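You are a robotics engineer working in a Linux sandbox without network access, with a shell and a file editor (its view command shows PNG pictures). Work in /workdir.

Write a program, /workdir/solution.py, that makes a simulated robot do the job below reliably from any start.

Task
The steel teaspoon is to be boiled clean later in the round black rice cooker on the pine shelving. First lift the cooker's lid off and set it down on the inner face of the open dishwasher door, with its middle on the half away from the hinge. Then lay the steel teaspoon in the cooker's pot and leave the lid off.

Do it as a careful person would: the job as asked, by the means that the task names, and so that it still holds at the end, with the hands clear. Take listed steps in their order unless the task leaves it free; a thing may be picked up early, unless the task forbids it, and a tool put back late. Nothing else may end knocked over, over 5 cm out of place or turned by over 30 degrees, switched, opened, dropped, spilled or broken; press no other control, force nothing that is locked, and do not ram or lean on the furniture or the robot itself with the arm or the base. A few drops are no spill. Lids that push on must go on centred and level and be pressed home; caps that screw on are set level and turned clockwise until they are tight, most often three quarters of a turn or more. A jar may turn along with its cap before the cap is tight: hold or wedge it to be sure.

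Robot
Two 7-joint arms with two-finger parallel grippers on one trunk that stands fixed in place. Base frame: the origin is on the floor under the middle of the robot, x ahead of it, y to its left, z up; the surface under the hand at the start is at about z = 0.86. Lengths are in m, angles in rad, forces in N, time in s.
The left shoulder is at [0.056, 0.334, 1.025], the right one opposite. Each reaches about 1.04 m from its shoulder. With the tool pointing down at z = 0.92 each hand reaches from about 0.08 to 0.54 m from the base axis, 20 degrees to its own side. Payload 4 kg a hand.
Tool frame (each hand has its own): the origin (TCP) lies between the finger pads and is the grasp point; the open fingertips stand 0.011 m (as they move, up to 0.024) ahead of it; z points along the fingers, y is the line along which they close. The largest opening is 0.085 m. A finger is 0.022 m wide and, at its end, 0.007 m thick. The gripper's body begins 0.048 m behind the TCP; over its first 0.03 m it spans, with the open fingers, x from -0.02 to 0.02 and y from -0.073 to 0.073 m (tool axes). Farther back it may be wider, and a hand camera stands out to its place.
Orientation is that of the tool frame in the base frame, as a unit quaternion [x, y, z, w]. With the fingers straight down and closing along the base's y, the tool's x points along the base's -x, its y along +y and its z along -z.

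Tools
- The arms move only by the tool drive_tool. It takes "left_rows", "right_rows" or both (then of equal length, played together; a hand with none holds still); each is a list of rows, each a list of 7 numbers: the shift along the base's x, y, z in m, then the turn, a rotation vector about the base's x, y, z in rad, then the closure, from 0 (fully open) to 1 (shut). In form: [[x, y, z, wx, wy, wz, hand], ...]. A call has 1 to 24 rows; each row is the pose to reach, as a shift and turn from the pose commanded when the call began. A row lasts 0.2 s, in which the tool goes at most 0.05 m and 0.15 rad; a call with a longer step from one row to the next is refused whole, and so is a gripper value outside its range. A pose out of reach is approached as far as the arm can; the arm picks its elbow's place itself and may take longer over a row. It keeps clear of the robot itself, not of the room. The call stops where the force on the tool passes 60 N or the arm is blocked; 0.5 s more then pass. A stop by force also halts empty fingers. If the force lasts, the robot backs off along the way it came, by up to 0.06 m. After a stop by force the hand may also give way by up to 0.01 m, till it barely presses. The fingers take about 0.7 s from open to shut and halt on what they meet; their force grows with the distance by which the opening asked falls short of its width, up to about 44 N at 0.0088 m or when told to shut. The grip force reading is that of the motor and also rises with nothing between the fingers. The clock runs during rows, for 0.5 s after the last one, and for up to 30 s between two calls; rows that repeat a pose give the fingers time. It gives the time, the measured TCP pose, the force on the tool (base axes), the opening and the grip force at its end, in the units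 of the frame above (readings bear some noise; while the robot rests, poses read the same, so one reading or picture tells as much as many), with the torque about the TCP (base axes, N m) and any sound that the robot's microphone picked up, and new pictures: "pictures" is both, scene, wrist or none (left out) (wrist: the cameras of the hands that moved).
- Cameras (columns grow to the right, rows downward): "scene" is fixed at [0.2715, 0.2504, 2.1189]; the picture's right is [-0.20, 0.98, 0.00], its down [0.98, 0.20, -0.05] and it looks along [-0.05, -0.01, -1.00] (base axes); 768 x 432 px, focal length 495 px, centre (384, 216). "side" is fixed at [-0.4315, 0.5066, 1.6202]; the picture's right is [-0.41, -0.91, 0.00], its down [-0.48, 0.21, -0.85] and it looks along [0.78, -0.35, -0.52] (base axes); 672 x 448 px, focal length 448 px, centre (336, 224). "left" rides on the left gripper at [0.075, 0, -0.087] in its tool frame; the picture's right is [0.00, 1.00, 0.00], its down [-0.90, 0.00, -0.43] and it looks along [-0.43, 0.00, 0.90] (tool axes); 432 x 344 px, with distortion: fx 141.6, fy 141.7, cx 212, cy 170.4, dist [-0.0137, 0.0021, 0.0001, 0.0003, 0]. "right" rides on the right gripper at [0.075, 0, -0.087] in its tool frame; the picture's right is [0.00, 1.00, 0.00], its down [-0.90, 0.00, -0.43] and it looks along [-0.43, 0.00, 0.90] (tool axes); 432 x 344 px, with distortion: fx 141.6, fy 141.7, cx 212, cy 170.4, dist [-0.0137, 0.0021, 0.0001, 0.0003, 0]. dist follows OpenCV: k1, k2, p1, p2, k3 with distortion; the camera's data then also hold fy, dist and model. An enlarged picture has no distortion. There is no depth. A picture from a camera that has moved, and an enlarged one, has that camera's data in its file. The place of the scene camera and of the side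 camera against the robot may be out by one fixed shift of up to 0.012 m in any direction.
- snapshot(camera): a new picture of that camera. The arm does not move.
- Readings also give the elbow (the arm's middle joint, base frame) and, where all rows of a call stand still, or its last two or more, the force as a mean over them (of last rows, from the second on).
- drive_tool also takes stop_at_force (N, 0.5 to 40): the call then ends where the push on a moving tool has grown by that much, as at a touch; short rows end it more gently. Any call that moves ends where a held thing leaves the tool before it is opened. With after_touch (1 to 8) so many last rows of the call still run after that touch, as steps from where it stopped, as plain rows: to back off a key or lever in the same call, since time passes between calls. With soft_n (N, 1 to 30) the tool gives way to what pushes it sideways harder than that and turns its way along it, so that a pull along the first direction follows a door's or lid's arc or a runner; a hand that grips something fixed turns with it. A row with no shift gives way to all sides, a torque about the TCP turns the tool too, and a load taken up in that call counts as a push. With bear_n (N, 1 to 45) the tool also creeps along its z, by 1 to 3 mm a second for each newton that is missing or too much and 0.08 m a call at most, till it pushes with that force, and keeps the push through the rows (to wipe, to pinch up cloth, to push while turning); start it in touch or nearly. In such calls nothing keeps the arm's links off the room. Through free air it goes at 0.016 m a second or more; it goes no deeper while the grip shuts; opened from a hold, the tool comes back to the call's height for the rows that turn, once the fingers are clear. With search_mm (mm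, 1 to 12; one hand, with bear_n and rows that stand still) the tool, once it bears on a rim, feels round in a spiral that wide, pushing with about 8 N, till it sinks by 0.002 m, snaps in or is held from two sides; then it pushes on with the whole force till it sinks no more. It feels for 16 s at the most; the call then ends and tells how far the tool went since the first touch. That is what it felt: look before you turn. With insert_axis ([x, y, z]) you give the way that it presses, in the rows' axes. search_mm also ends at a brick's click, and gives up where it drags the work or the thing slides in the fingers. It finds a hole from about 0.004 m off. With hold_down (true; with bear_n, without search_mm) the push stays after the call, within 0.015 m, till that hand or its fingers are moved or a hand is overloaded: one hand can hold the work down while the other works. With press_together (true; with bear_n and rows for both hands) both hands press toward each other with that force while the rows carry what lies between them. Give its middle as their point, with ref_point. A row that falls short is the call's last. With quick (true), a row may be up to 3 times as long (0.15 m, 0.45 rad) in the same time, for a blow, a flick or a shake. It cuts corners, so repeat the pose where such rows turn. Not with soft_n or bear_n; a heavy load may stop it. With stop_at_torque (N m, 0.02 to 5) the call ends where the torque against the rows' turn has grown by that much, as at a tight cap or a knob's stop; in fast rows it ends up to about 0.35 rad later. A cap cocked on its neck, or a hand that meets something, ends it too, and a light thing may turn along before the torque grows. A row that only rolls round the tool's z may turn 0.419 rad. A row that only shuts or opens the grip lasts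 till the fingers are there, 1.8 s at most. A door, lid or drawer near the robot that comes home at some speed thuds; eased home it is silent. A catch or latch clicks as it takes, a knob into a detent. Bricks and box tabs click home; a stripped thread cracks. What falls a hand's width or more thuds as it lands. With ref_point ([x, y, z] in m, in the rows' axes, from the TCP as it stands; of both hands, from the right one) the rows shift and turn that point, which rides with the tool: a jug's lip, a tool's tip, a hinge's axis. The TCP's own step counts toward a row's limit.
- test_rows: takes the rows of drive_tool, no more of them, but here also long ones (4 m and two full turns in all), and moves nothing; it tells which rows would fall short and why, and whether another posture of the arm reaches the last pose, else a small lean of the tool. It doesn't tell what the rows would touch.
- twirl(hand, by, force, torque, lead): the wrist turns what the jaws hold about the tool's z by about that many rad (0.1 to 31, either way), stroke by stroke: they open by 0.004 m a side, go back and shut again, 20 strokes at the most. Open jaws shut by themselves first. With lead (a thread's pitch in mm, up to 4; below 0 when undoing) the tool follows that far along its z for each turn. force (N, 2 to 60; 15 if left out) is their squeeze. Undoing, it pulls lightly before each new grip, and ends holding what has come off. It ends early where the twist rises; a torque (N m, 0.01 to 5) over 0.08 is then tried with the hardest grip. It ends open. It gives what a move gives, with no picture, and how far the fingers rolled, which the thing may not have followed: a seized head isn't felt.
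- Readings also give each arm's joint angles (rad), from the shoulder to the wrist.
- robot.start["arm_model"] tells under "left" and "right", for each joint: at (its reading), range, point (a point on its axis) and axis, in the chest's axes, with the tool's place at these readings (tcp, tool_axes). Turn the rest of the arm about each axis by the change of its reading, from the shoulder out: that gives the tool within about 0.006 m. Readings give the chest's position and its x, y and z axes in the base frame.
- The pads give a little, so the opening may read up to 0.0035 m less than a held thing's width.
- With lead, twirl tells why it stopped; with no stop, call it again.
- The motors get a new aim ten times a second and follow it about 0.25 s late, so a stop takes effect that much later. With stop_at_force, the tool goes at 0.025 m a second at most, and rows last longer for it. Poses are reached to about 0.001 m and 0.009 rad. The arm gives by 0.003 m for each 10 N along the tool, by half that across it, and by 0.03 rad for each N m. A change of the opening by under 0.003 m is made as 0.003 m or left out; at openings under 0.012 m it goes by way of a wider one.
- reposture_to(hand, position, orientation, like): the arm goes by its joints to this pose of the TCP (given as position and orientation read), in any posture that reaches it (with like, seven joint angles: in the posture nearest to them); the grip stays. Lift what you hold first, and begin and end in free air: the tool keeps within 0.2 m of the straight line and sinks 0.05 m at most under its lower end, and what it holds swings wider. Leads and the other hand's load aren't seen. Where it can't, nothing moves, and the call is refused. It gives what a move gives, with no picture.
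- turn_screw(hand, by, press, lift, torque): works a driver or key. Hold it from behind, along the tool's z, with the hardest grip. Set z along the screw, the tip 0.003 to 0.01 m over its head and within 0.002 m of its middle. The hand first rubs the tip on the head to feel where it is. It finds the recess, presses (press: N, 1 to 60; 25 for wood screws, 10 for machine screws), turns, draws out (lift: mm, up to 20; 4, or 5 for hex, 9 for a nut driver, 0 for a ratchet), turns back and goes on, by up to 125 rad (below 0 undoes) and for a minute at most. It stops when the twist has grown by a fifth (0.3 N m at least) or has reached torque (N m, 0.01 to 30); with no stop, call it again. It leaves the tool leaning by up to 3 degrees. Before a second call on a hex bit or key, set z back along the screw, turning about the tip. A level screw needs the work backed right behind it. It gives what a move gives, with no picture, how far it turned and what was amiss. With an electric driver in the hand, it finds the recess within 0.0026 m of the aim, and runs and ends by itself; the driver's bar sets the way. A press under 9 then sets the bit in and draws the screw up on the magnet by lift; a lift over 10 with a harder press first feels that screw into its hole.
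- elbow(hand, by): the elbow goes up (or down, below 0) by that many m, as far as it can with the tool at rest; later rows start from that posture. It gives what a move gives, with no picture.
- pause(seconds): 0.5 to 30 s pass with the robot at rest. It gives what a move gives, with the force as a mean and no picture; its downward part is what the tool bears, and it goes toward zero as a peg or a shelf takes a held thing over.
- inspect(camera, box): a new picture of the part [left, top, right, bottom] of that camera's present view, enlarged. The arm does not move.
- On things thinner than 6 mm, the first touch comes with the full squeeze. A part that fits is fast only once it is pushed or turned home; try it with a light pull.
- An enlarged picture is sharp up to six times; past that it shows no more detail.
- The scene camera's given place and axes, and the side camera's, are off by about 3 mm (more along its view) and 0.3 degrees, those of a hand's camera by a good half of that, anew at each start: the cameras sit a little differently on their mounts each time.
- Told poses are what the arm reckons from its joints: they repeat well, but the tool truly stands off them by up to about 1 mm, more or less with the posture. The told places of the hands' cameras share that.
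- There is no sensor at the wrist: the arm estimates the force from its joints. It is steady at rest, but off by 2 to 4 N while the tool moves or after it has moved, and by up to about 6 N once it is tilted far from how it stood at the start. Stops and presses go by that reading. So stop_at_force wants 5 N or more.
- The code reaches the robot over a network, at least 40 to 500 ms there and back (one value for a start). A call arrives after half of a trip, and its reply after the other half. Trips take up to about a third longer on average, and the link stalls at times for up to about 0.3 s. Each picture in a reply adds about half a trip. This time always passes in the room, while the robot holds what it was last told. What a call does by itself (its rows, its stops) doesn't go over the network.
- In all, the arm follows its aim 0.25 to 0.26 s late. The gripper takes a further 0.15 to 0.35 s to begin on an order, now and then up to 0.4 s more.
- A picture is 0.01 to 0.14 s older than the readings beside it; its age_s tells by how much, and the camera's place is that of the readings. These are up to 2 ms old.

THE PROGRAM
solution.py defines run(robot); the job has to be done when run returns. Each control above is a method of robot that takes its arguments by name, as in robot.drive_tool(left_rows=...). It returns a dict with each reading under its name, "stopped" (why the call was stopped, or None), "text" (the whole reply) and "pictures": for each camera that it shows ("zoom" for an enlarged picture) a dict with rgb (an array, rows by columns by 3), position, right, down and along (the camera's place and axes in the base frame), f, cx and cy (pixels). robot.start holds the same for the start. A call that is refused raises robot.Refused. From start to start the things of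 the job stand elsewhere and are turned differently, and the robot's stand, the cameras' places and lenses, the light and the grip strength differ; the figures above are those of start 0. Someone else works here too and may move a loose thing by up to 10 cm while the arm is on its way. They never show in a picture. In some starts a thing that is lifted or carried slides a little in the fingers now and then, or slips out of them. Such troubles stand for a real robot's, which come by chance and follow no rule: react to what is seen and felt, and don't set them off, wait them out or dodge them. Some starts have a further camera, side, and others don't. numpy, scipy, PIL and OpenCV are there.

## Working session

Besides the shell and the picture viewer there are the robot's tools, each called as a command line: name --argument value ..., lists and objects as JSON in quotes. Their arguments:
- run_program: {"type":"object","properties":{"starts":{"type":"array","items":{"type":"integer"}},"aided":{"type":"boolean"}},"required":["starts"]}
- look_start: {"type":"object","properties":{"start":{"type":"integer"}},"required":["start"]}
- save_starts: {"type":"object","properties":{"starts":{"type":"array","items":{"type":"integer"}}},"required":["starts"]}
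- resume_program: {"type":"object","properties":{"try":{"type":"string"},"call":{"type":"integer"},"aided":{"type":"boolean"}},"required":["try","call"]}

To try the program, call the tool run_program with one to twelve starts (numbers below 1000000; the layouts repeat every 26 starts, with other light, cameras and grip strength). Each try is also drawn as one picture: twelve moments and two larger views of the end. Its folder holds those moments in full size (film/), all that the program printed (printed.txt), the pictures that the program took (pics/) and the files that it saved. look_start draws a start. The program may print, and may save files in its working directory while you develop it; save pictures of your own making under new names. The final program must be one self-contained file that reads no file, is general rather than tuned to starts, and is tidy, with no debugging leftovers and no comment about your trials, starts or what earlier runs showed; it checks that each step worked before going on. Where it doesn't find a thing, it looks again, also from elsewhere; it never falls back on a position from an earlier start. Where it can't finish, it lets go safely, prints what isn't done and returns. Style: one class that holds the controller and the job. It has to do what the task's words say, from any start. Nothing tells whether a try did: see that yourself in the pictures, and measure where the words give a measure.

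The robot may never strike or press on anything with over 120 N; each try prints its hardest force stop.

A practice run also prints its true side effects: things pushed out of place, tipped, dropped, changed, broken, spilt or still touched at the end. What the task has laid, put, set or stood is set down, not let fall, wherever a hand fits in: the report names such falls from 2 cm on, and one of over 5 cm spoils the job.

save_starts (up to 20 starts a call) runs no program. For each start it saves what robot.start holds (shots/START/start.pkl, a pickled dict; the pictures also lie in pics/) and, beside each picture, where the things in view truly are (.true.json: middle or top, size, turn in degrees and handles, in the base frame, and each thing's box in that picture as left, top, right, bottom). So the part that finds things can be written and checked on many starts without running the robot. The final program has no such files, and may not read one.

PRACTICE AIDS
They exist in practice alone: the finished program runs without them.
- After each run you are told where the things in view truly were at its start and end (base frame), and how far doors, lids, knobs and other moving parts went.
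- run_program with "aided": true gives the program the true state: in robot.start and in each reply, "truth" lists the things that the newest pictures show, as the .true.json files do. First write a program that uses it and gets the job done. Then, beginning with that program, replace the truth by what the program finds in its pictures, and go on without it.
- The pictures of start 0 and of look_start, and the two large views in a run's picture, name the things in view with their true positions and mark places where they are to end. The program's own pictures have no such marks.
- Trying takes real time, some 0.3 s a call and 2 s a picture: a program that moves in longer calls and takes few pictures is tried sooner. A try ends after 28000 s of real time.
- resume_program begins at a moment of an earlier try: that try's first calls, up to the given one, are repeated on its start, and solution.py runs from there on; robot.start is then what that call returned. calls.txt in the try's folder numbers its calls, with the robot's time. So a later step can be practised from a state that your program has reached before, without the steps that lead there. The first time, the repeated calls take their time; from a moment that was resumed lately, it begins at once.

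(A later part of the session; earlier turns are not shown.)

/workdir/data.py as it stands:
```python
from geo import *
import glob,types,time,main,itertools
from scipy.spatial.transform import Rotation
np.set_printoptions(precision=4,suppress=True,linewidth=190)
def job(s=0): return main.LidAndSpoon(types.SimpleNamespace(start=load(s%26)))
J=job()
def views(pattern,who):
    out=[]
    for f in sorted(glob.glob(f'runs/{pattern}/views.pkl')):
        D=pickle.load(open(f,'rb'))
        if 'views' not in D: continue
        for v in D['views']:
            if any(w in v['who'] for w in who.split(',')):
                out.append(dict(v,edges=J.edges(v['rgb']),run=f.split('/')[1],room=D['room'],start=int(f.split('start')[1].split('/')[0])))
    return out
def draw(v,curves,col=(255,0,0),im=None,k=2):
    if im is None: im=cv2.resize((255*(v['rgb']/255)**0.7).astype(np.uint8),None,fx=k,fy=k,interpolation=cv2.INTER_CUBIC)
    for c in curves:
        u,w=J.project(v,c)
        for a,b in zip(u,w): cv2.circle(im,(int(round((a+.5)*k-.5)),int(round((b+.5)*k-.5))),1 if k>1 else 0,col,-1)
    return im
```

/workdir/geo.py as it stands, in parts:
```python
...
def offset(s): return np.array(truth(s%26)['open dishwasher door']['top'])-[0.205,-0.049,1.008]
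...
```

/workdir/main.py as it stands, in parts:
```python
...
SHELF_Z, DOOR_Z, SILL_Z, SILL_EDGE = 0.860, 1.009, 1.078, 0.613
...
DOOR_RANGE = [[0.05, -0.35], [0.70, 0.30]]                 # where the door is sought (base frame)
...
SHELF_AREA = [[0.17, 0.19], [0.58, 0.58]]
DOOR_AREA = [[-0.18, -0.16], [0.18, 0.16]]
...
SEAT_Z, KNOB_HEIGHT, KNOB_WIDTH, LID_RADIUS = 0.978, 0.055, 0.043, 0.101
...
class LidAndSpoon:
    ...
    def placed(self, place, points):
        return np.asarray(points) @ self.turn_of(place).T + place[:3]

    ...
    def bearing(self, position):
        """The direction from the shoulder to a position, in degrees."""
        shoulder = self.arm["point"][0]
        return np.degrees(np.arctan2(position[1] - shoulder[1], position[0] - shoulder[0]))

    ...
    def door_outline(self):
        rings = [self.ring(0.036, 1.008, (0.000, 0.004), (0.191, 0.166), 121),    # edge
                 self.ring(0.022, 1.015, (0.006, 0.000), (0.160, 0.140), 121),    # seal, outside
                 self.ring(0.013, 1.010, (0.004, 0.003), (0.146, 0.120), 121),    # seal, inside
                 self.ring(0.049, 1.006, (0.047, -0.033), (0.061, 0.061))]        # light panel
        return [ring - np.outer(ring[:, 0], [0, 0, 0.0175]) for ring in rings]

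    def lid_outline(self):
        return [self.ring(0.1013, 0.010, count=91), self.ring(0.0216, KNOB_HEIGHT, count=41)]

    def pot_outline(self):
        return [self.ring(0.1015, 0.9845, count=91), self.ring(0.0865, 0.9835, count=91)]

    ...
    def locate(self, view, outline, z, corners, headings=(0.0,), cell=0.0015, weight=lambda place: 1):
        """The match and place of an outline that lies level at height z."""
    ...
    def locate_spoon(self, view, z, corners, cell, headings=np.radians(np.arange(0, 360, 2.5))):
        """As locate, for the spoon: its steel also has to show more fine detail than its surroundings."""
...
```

View /workdir/v/a.png

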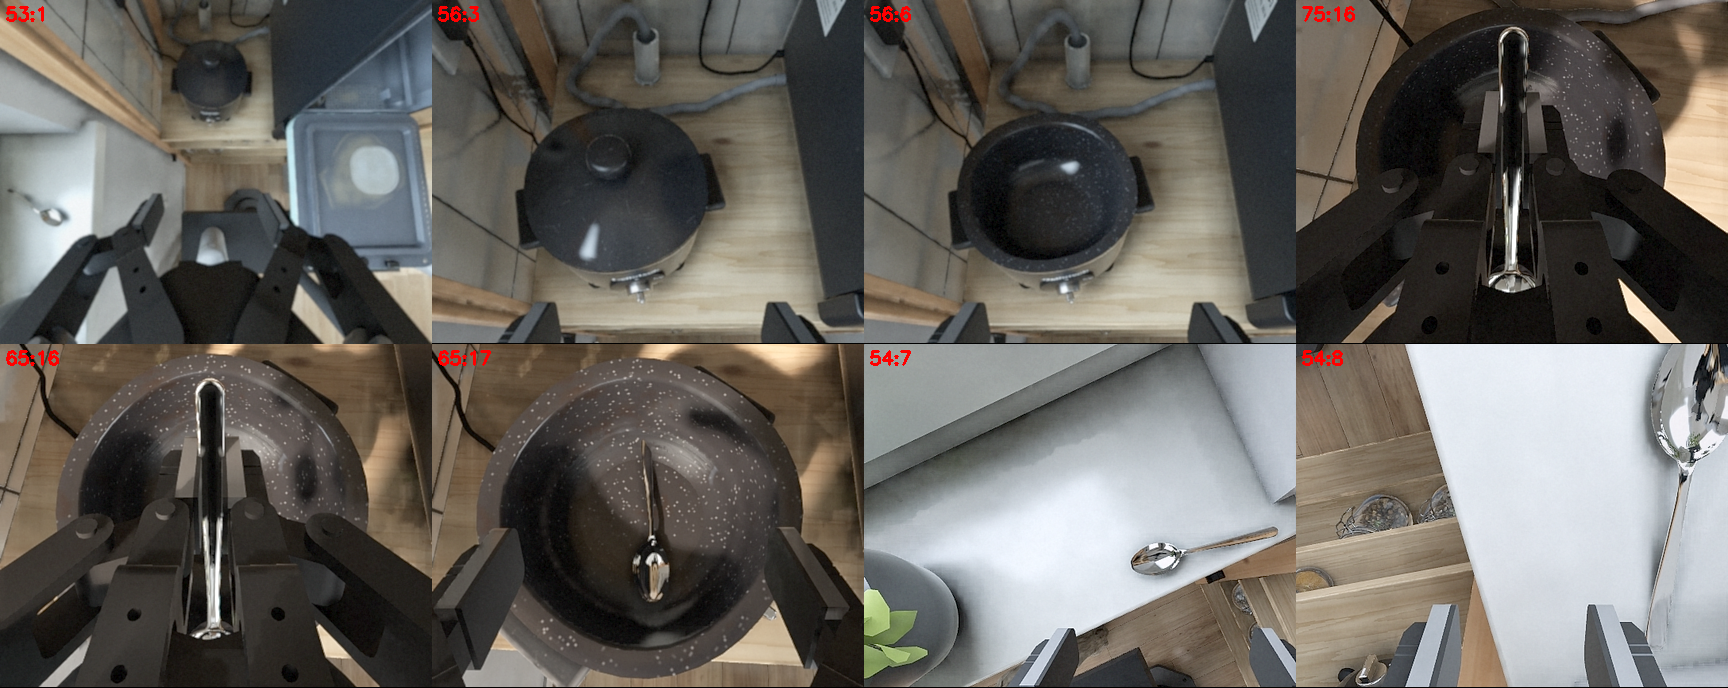

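```bash
cd /workdir && cat > t13.py <<'E'
from data import *
from main import *
from multiprocessing import Pool
import collections
def both(v,O,z,corners,c,H=(0.,),cell=0.0015):
    f,p=J.locate(v,O,z,corners,H,cell)
    g,_=J.locate(v,O,z,corners,H,cell,lambda p:float(np.linalg.norm(p[:2]-c[:2])>0.022))
    return f,g,np.linalg.norm(p[:2]-c[:2])*1000
def area(v,A): return J.placed(v['room'],[[x,y,0] for x,y in itertools.product(*zip(*A))])
def work(v):
    T=v['truth'];w=v['who'];R=[]
    if w.startswith('find_door') and v['id']==1:
        R.append(('door',both(v,J.door_outline(),0,DOOR_RANGE,offset(v['start'])+[0.281,-0.049,0],np.radians(np.arange(-20,21)),0.003)))
    elif 'find_lid' in w:
        c=np.array(T['rice cooker lid']['centre']);d=c[2]>1.03
        R.append(('lid%d'%d,both(v,J.lid_outline()[:1],DOOR_Z if d else SEAT_Z,area(v,DOOR_AREA if d else SHELF_AREA),c)))
    elif 'find_pot' in w:
        c=np.array(T['rice cooker']['centre'])
        R.append(('pot',both(v,J.pot_outline(),0,area(v,SHELF_AREA),c)));R.append(('pot outer',both(v,J.pot_outline()[:1],0,area(v,SHELF_AREA),c)))
        R.append(('shelf spoon',(J.locate_spoon(v,SHELF_Z,area(v,SHELF_AREA),0.0011)[0],0,0)))
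    elif 'pot_from_close' in w:
        c=np.array(T['rice cooker']['centre']);k='held ' if 'carry' in w else 'open ';C=[c-0.11,c+0.11]
        a=np.radians(J.bearing(c)+np.linspace(-100,100,61));arc=[np.c_[r*np.cos(a),r*np.sin(a),np.full(61,z)] for r,z in((0.1015,0.9845),(0.0865,0.9835))]
        for n,O in (('full',J.pot_outline()),('arcs',arc),('outer arc',arc[:1])): R.append((k+n,both(v,O,0,C,c,cell=0.001)))
    return R
if __name__=='__main__':
    cv2.setNumThreads(0);D=collections.defaultdict(list)
    with Pool(2) as P:
        for R in P.map(work,views('01[23]_*','find_door,find_lid,find_pot,pot_from_close')):
            for k,r in R: D[k].append(r)
    for k,B in D.items():
        B=np.array(B);print(k,len(B),'true',np.percentile(B[:,0],[0,50,100]).round(2),'false',np.percentile(B[:,1],[50,100]).round(2),'ratio',(B[:,0]/(B[:,1]+1e-3)).min().round(2),'err',np.percentile(B[:,2],[50,100]).round(1))
E
time python3 t13.py
```

```text
door 17 true [0.3  0.45 0.56] false [0.2 0.3] ratio 1.75 err [3.  5.4]
lid0 17 true [0.29 0.46 0.61] false [0.14 0.17] ratio 2.13 err [2.7 4.9]
lid1 34 true [0.31 0.39 0.5 ] false [0.17 0.2 ] ratio 1.78 err [3.9 8.1]
pot 17 true [0.24 0.37 0.46] false [0.13 0.17] ratio 1.9 err [2.2 4.3]
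pot outer 17 true [0.26 0.5  0.59] false [0.16 0.23] ratio 1.38 err [1.9 4.2]
shelf spoon 17 true [0.1  0.13 0.2 ] false [0. 0.] ratio 98.06 err [0. 0.]
held full 17 true [0.14 0.17 0.22] false [0.08 0.12] ratio 1.35 err [2.2 5.1]
held arcs 17 true [0.24 0.31 0.4 ] false [0.13 0.18] ratio 1.77 err [2.3 5.2]
held outer arc 17 true [0.33 0.42 0.62] false [0.17 0.31] ratio 1.22 err [2.  5.2]
open full 17 true [0.17 0.26 0.29] false [0.08 0.11] ratio 1.88 err [2.2 3.7]
open arcs 17 true [0.24 0.31 0.39] false [0.11 0.12] ratio 2.24 err [1.6 4.8]
open outer arc 17 true [0.32 0.41 0.55] false [0.18 0.3 ] ratio 1.12 err [2.  4.9]
real	0m41.582s
user	1m16.323s
sys	0m1.076s
```

```bash
cd /workdir
sed -n '/---- moving/,$p' main.py | sed -n '55,400p'
```

```text
    def touch_down(self, pose, beyond=0.0):
        """Creep to a pose, and lower by beyond, till something is met; False if that was well short of it."""
        for _ in range(2):
            way = self.steps_through(self.pose, [self.backed(pose, up=-beyond)], 0.001)
            self.travel(*way[-7 - round(beyond / 0.001):], step=0.003, stop_at_force=6)
            if self.pose[2] < pose[2] + 0.008:
                return True
        return False

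    def set_gap(self, gap):
        self.gap = gap
        self.drive(np.zeros((2, 6)))

    def shut(self):
        """Grip, and give the width of what is held."""
        self.set_gap(0)
        self.taken_at = len(self.trail)
        return self.reading["left_finger_gap"]

    def holds(self):
        return self.gap == 0 and self.reading["left_finger_gap"] > 0.0008

    def carry(self, *poses, step=0.025):
        """Move with a thing in the hand; False if it has slipped out."""
        if not self.travel(*poses, step=step):
            self.set_gap(0)
            if self.holds():
                raise RuntimeError("the arm was stopped with its load")
        return self.holds()

    def withdraw(self):
        """Go back along the trail to the last station, leaving a held thing where it was taken."""
        way = list(self.trail)
        if self.holds():
            way, carried = way[:self.taken_at], way[self.taken_at:]
            self.travel(*[pose for pose in carried[::-1] if np.linalg.norm((pose - way[-1])[:3]) > 0.02])
            self.touch_down(way[-1], 0.005)
            self.set_gap(min(self.reading["left_finger_gap"] + 0.02, FULL_GAP))
        self.go(*way[::-1])

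    # ---------------------------------------------------------------- the kitchen

    def find_door(self):
        """Place the fittings by the open door: roughly from afar, then from beside it."""
        outline, headings = self.door_outline(), np.radians(np.arange(-20, 21))
        views = [self.view_from(self.lens)]
        self.stand_upright(self.pose_at([0.28, 0.33, 1.24], 0, 30))
        for retry in (self.pose_at([0.28, 0.24, 1.24], -25, 28), self.pose_at([0.26, 0.15, 1.24], -50, 25), None):
            views.append(self.look())
            fit, self.room = self.locate(views[-1], outline, 0, DOOR_RANGE, headings, 0.003)
            if fit > 0.25:
                break
            if retry is None:
                raise RuntimeError("the open dishwasher door was not found")
            self.go(retry)
        self.go(self.room_pose(0.0, 0.21, 1.2, -45, 28))
        views.append(self.look())
        self.calibrate_camera(views)
        fit, room = self.locate(views[-1], outline, 0, [self.room - 0.02, self.room + 0.02], headings, 0.002)
        if fit > 0.25:
            self.room = room

    def align_with_sill(self, view):
        """Shift the fittings so that the sill's edge lies where a picture shows it."""
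        edge = [self.line([[-0.1, SILL_EDGE, SILL_Z], [0.12, SILL_EDGE, SILL_Z]], 80)]
        rooms = [np.r_[self.placed(self.room, [0, y, 0]), self.room[3:]] for y in np.arange(-0.008, 0.008, 0.0003)]
        fits = [self.match(view, edge, room) for room in rooms]
        if max(fits) > 0.5:
            self.room = rooms[np.argmax(fits)]

    def survey(self, stations, area, z, radius):
        """A picture of a level area from one station after another, each with the area's corners."""
        corners = self.placed(self.room, [[x, y, z] for x, y in itertools.product(*zip(*area))])
        for station in np.roll(stations, -self.misses, axis=0):
            self.go_to(station)
            yield self.look(corners.mean(0), radius), corners

    # ---------------------------------------------------------------- the lid

    def find_lid(self):
        """The place of the lid's rim, on the cooker or on the door; the nearer is searched first."""
        searches = [(SHELF_STATIONS, SHELF_AREA, SEAT_Z), (DOOR_STATIONS, DOOR_AREA, DOOR_Z)]
        for stations, area, z in searches[::-1] if self.lid_left_shelf else searches:
            for view, corners in self.survey(stations, area, z, 0.23):
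                fit, lid = self.locate(view, self.lid_outline()[:1], z, corners)
                if fit > 0.25:
                    return lid
        raise RuntimeError("the lid was not found")

    def knob_from_close(self, lid):
        """The middle of the knob's top as seen from over the lid, which may lie askew; or None."""
        rim, knob = self.lid_outline()
        view = self.look(lid[:3] + [0, 0, 0.02], 0.115)
        _, by_rim = self.locate(view, [rim], lid[2], [lid - 0.04, lid + 0.04], cell=0.001)
        _, by_knob = self.locate(view, [knob], lid[2], [by_rim - 0.012, by_rim + 0.012], cell=0.0006)
        x, y = (by_knob - by_rim)[:2] / KNOB_HEIGHT
        fit, lid = self.climb(lambda place: self.match(view, [rim, knob], place),
                              by_rim + [0, 0, 0, -y, x, 0], [0.001, 0.001, 0.002, 0.02, 0.02, 0])
        return self.placed(lid, [0, 0, KNOB_HEIGHT]) if fit > 0.14 else None

    def grip_lid(self, lid):
        """Take the lid by its knob, with the hand leaning back to fit under the upper board."""
        aim, options = self.placed(lid, [0, 0, KNOB_HEIGHT]), []
        for pitch, swing in itertools.product((34, 38, 42, 46, 50), (0, -12, 12)):
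            grip = self.pose_at(aim, self.bearing(aim) + swing, pitch)
            options.append((((pitch - 38) / 12) ** 2 + (swing / 15) ** 2, [self.backed(grip, 0.075), grip]))
        hover, grip = self.best_path(options, LID_GAP)
        self.go(hover, gap=LID_GAP)
        knob = self.knob_from_close(lid)
        if knob is None or np.linalg.norm(knob - aim) > 0.025:
            return False
        grip[:3] = knob - 0.005 * np.array([np.cos(grip[5]), np.sin(grip[5]), 0])
        self.go(self.backed(grip, 0.04))
        if self.touch_down(grip) and abs(self.shut() - KNOB_WIDTH) < 0.004:
            return True
        self.release_lid()
        return False

    def release_lid(self):
        self.set_gap(LID_GAP)
        self.go(self.backed(self.pose, 0.06, 0.01))

    def carry_lid(self):
        """Lift the lid, take it round the dishwasher's corner and lower it till the door bears it."""
        start = self.pose
        x, y, _ = self.in_room(start[:3])
        way = [(*LID_SPOT, 1.1), (*LID_SPOT, DOOR_Z + KNOB_HEIGHT + 0.003)]
        if y > DOOR_AREA[1][1] + 0.05:
            way = [(x - 0.02, np.clip(y, 0.32, 0.42), 1.08), (0.14, 0.33, 1.11), (0.06, 0.22, 1.11), *way]
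        pitch = np.degrees(np.linalg.norm(start[3:5]))
        *poses, rest = (self.pose_at(point, self.bearing(point), pitch) for point in self.placed(self.room, way))
        if self.carry(self.backed(start, up=0.025), step=0.008) and self.carry(*poses):
            self.touch_down(rest, 0.02)
        self.lid_left_shelf = self.in_room(self.pose[:3])[0] < SHELF_AREA[0][0]
        self.release_lid()

    def lid_step(self):
        """True if the lid is seen in its place on the door; if it isn't there, try to bring it there."""
        lid = self.find_lid()
        x, y, _ = self.in_room(lid[:3])
        if -0.11 < x < -0.035 and abs(y) < 0.07:
            return True
        if self.grip_lid(lid):
            self.carry_lid()
        else:
            self.misses += 1
        return False

    # ---------------------------------------------------------------- the pot

    def find_pot(self):
        for view, corners in self.survey(SHELF_STATIONS, SHELF_AREA, POT_LEVELS[-1], 0.23):
            fit, pot = self.locate(view, self.pot_outline(), 0, corners)
            if fit > 0.22:
                self.pot = pot
                return
        raise RuntimeError("the open cooker was not found")

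    def pot_from_close(self):
        """Bring the pot's place up to date from over its rim, and give the picture."""
        view = self.look(self.pot[:3] + [0, 0, POT_LEVELS[-1]], 0.11)
        fit, pot = self.locate(view, self.pot_outline(), 0, [self.pot - 0.11, self.pot + 0.11], cell=0.001)
        if fit < 0.15 and np.linalg.norm(pot - self.pot) > 0.008:
            self.pot = None
            raise RuntimeError("the cooker was lost from sight")
        self.pot = pot
        return view

    def spoon_in_pot(self):
        for swing in (0, -25, 25):
            self.go(self.backed(self.pose_at(self.pot[:3] + [0, 0, 1.03], self.bearing(self.pot) + swing, 42), 0.075),
                    gap=FULL_GAP)
            view = self.pot_from_close()
            if self.locate_spoon(view, POT_LEVELS[0], [self.pot - 0.065, self.pot + 0.065], 0.0009)[0] > 0.125:
                return True
        return False

    # ---------------------------------------------------------------- the teaspoon

    def find_spoon(self):
        """The spoon's place on the sill or, after a slip, on the cooker's board."""
        sightings = []
        searches = [(SILL_STATIONS, SILL_AREA, SILL_Z, 0.16), (SHELF_STATIONS, SHELF_AREA, SHELF_Z, 0.2)]
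        for stations, area, z, radius in searches:
            for view, corners in self.survey(stations, area, z, radius):
                if z == SILL_Z:
                    self.align_with_sill(view)
                sightings.append(self.locate_spoon(view, z, corners, 0.0011))
                if sightings[-1][0] > 0.15:
                    return sightings[-1][1]
            for (_, one), (_, other) in itertools.combinations(sightings, 2):
                if np.linalg.norm(self.placed(one, HANDLE_SIDE) - self.placed(other, HANDLE_SIDE)) < 0.015:
                    return one
        raise RuntimeError("the teaspoon was not found")

    def spoon_from_close(self, spoon):
        view = self.look(self.placed(spoon, [-0.047, 0, 0]), 0.08)
        fit, spoon = self.locate_spoon(view, spoon[2], [spoon - 0.015, spoon + 0.015], 0.0006,
                                       spoon[5] + np.radians(np.arange(-12, 13)))
        return spoon if fit > 0.1 else None

    def free_handle(self, spoon):
        """Where along the spoon the fingers pass down clear of the sill's edge; None if they can't."""
        _, y, z = self.in_room(spoon[:3])
        square, askew = np.sin(spoon[5] - self.room[5]), abs(np.cos(spoon[5] - self.room[5]))
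        if z < SILL_Z - 0.01 or square < 0.9:
            return None
        along = -0.011 - (y - SILL_EDGE + 0.004 + askew * (HANDLE_GAP / 2 + 0.007)) / square
        return along if along > -0.102 else None

    def spoon_grips(self, spoon):
        """The ways to grip the spoon, with their costs: deep by its free handle, or else by a pinch."""
        heading, near = np.degrees(spoon[5]), np.radians(self.bearing(spoon))
        along = self.free_handle(spoon)
        if along is not None:
            yield -20, self.place_of(self.placed(spoon, [along, 0, 0.002]), self.attitude(heading + 180, 0), 0)
        for along, flip, pitch, roll in itertools.product((NECK, -0.07, -0.1), (180, 0),
                                                          range(-28, 29, 4), range(-32, 33, 4)):
            turn = self.attitude(heading + flip, pitch, roll)
            rise = 0.011 * abs(turn[2, 0]) + (PINCH_GAP / 2 + 0.007) * abs(turn[2, 1])
            handle = self.placed(spoon, [along, 0, 0.008])
            grip = self.place_of(handle + (TIP + (rise - 0.008) / turn[2, 2]) * turn[:, 2], turn, near)
            to_turn = np.degrees(grip[5] - self.room[5]) - (90 - flip)
            liked = NECK if self.misses % 4 < 2 else -0.07
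            yield (roll / 8) ** 2 + (pitch / 10) ** 2 + (to_turn / 150) ** 2 + 150 * abs(along - liked), grip

    def stage_for(self, grip):
        """A pose before the sill or the shelving where the hand is free to turn to a grip's heading."""
        point = [-0.01, 0.58, 1.18] if grip[2] > SILL_Z - 0.05 else [0.07, 0.38, 1.03]
        return np.r_[self.placed(self.room, point), grip[3:5] / 2, grip[5]]

    def grip_spoon(self, spoon):
        """Near the handle with two more looks and grip it; gives the spoon's place in the hand, or None."""
        stage, hover, grip = self.best_path([(cost, [self.stage_for(grip), self.backed(grip, 0.03, 0.03), grip])
                                             for cost, grip in self.spoon_grips(spoon)], PINCH_GAP)
        on_spoon = (grip - spoon)[:3] @ self.turn_of(spoon)
        deep = on_spoon[2] < TIP / 2
        self.go(stage, hover, gap=HANDLE_GAP)
        for gap in (HANDLE_GAP, HANDLE_GAP if deep else PINCH_GAP):
            seen = self.spoon_from_close(spoon)
            if seen is None:
                return None
            if deep:
                on_spoon[0] = self.free_handle(seen) or on_spoon[0]
            grip, spoon = np.r_[self.placed(seen, on_spoon), (grip + seen - spoon)[3:]], seen
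            self.go(self.backed(grip, 0.04 if deep else 0.02), gap=gap)
        if not (self.touch_down(grip, 0 if deep else 0.005) and self.shut() < 0.013 and self.holds()):
            return None
        back = self.turn_of(self.pose).T
        return self.place_of(back @ (spoon - self.pose)[:3], back @ self.turn_of(spoon), 0)

    def release_spoon(self):
        self.set_gap(max(self.gap, PINCH_GAP, self.reading["left_finger_gap"] + 0.01))
        self.go(self.backed(self.pose, up=0.04), self.stage_for(self.pose))

    def shift_to_edge(self, held):
        """Carry the pinched spoon low over the sill and set it down with its handle over the edge.

        Where the hand can't turn it so, or holds it badly, it is set down in the open for a new pinch.
        """
        start, lift = self.pose, 0.01
        lying = self.turn_of(start) @ self.turn_of(held)
        heading, square = np.degrees(np.arctan2(lying[1, 0], lying[0, 0])), np.degrees(self.room[5]) + 90

        def holding(neck, by):
            turn = self.attitude(heading + by, 0)
            bowl = self.placed(self.room, [*neck, SILL_Z + lift]) - NECK * turn[:, 0]
            return self.pose_holding(held, bowl, turn, start[5] + np.radians(by))

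        unturned = holding(TURNING_SPOT, 0)
        lifted = self.backed(0.75 * start + 0.25 * unturned, up=0.75 * lift)
        options = [(20 / part, [lifted, lifted + part * (unturned - lifted)]) for part in (1, 0.7, 0.4, 0.1)]
        if np.linalg.norm(self.placed(held, [NECK, 0, 0]) + [0, 0, TIP]) < 0.04:
            for by in (square - heading) % 360 - np.array([0, 360]):
                turning = [holding(TURNING_SPOT, part) for part in np.linspace(0, by, int(abs(by) / 30) + 2)]
                edge = holding([TURNING_SPOT[0], SILL_EDGE + ON_SILL + NECK], by)
                options.append(((by / 150) ** 2, [lifted, *turning, edge]))
        *way, last = self.best_path(options, PINCH_GAP)
        if self.carry(*way, step=0.015):
            lies_flat = self.reading["left_finger_gap"] > 0.0045
            if not lies_flat and len(way) > 1 or self.carry(last, step=0.015):
                self.touch_down(self.backed(self.pose, up=-lift), 0.003)
        self.release_spoon()

    def laying_paths(self, held):
        """The ways into the pot, with their costs, that end with the spoon's bowl on the bottom."""
        options, bearing = [], self.bearing(self.pot)
        ahead = self.attitude(bearing, 0)[:, 0]
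        lean = np.array([ahead[1], -ahead[0]])
        for swing, dip in itertools.product(range(-90, 91, 30), range(0, 33, 4)):
            lying = self.attitude(bearing + swing + np.degrees(held[5]), -dip)
            bowl = self.pot[:3] + [*(0.04 * lying[:2, 0]), POT_LEVELS[0] + 0.004]
            lay = self.pose_holding(held, bowl, lying, np.radians(bearing))
            if self.placed(lay, [[0.011, 0, -TIP], [-0.011, 0, -TIP]])[:, 2].min() > POT_LEVELS[0] + 0.004:
                brink = np.r_[self.pot[:3] + [0, 0, 1.1] - 0.03 * ahead, 0.87 * lean, lay[5]]
                over = np.r_[lay[:2], 1.06, 0.75 * lean, lay[5]]
                options.append(((dip / 12) ** 2 + (swing / 90) ** 2, [brink, over, lay]))
        return options

    def carry_to_pot(self, held):
        """Take the spoon over the pot, look where that stands now, and lay the spoon on its bottom."""
        start = self.pose
        if not self.carry(self.backed(start, up=0.03), step=0.01):
            self.release_spoon()
            return
        self.spoon_left_sill = True
        outside = self.room_pose(0.05, 0.47, 1.13, 0, 20)
        outside[5] = (outside[5] + start[5]) / 2
        ways = [(cost, [outside, *poses]) for cost, poses in self.laying_paths(held)]
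        if self.carry(*self.best_path(ways, 0.01)[:2], step=0.04):
            self.pot_from_close()
            brink, over, lay = self.best_path(self.laying_paths(held), 0.01)
            if self.carry(over, step=0.015):
                self.touch_down(lay)
                self.set_gap(0.022)
            self.go(over, brink)
        else:
            self.go_to_lobby()

    def spoon_step(self):
        """True if the spoon is seen in the pot; if it isn't there, take it one step nearer."""
        if self.pot is None:
            self.find_pot()
        if self.spoon_left_sill and self.spoon_in_pot():
            return True
        self.spoon_left_sill = False
        self.go_to_lobby()
        spoon = self.find_spoon()
        held = self.grip_spoon(spoon)
        if held is None:
            self.release_spoon()
            self.misses += 1
        elif self.pose[2] < SILL_Z + TIP / 2:
            self.carry_to_pot(held)
        else:
            self.shift_to_edge(held)
        return False

    # ---------------------------------------------------------------- the job

    def persist(self, step):
        """Repeat a step till it sees its part done; after a mishap, back out and begin it anew."""
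        self.go_to_lobby()
        mishaps = self.misses = 0
        for _ in range(ATTEMPTS):
            try:
```

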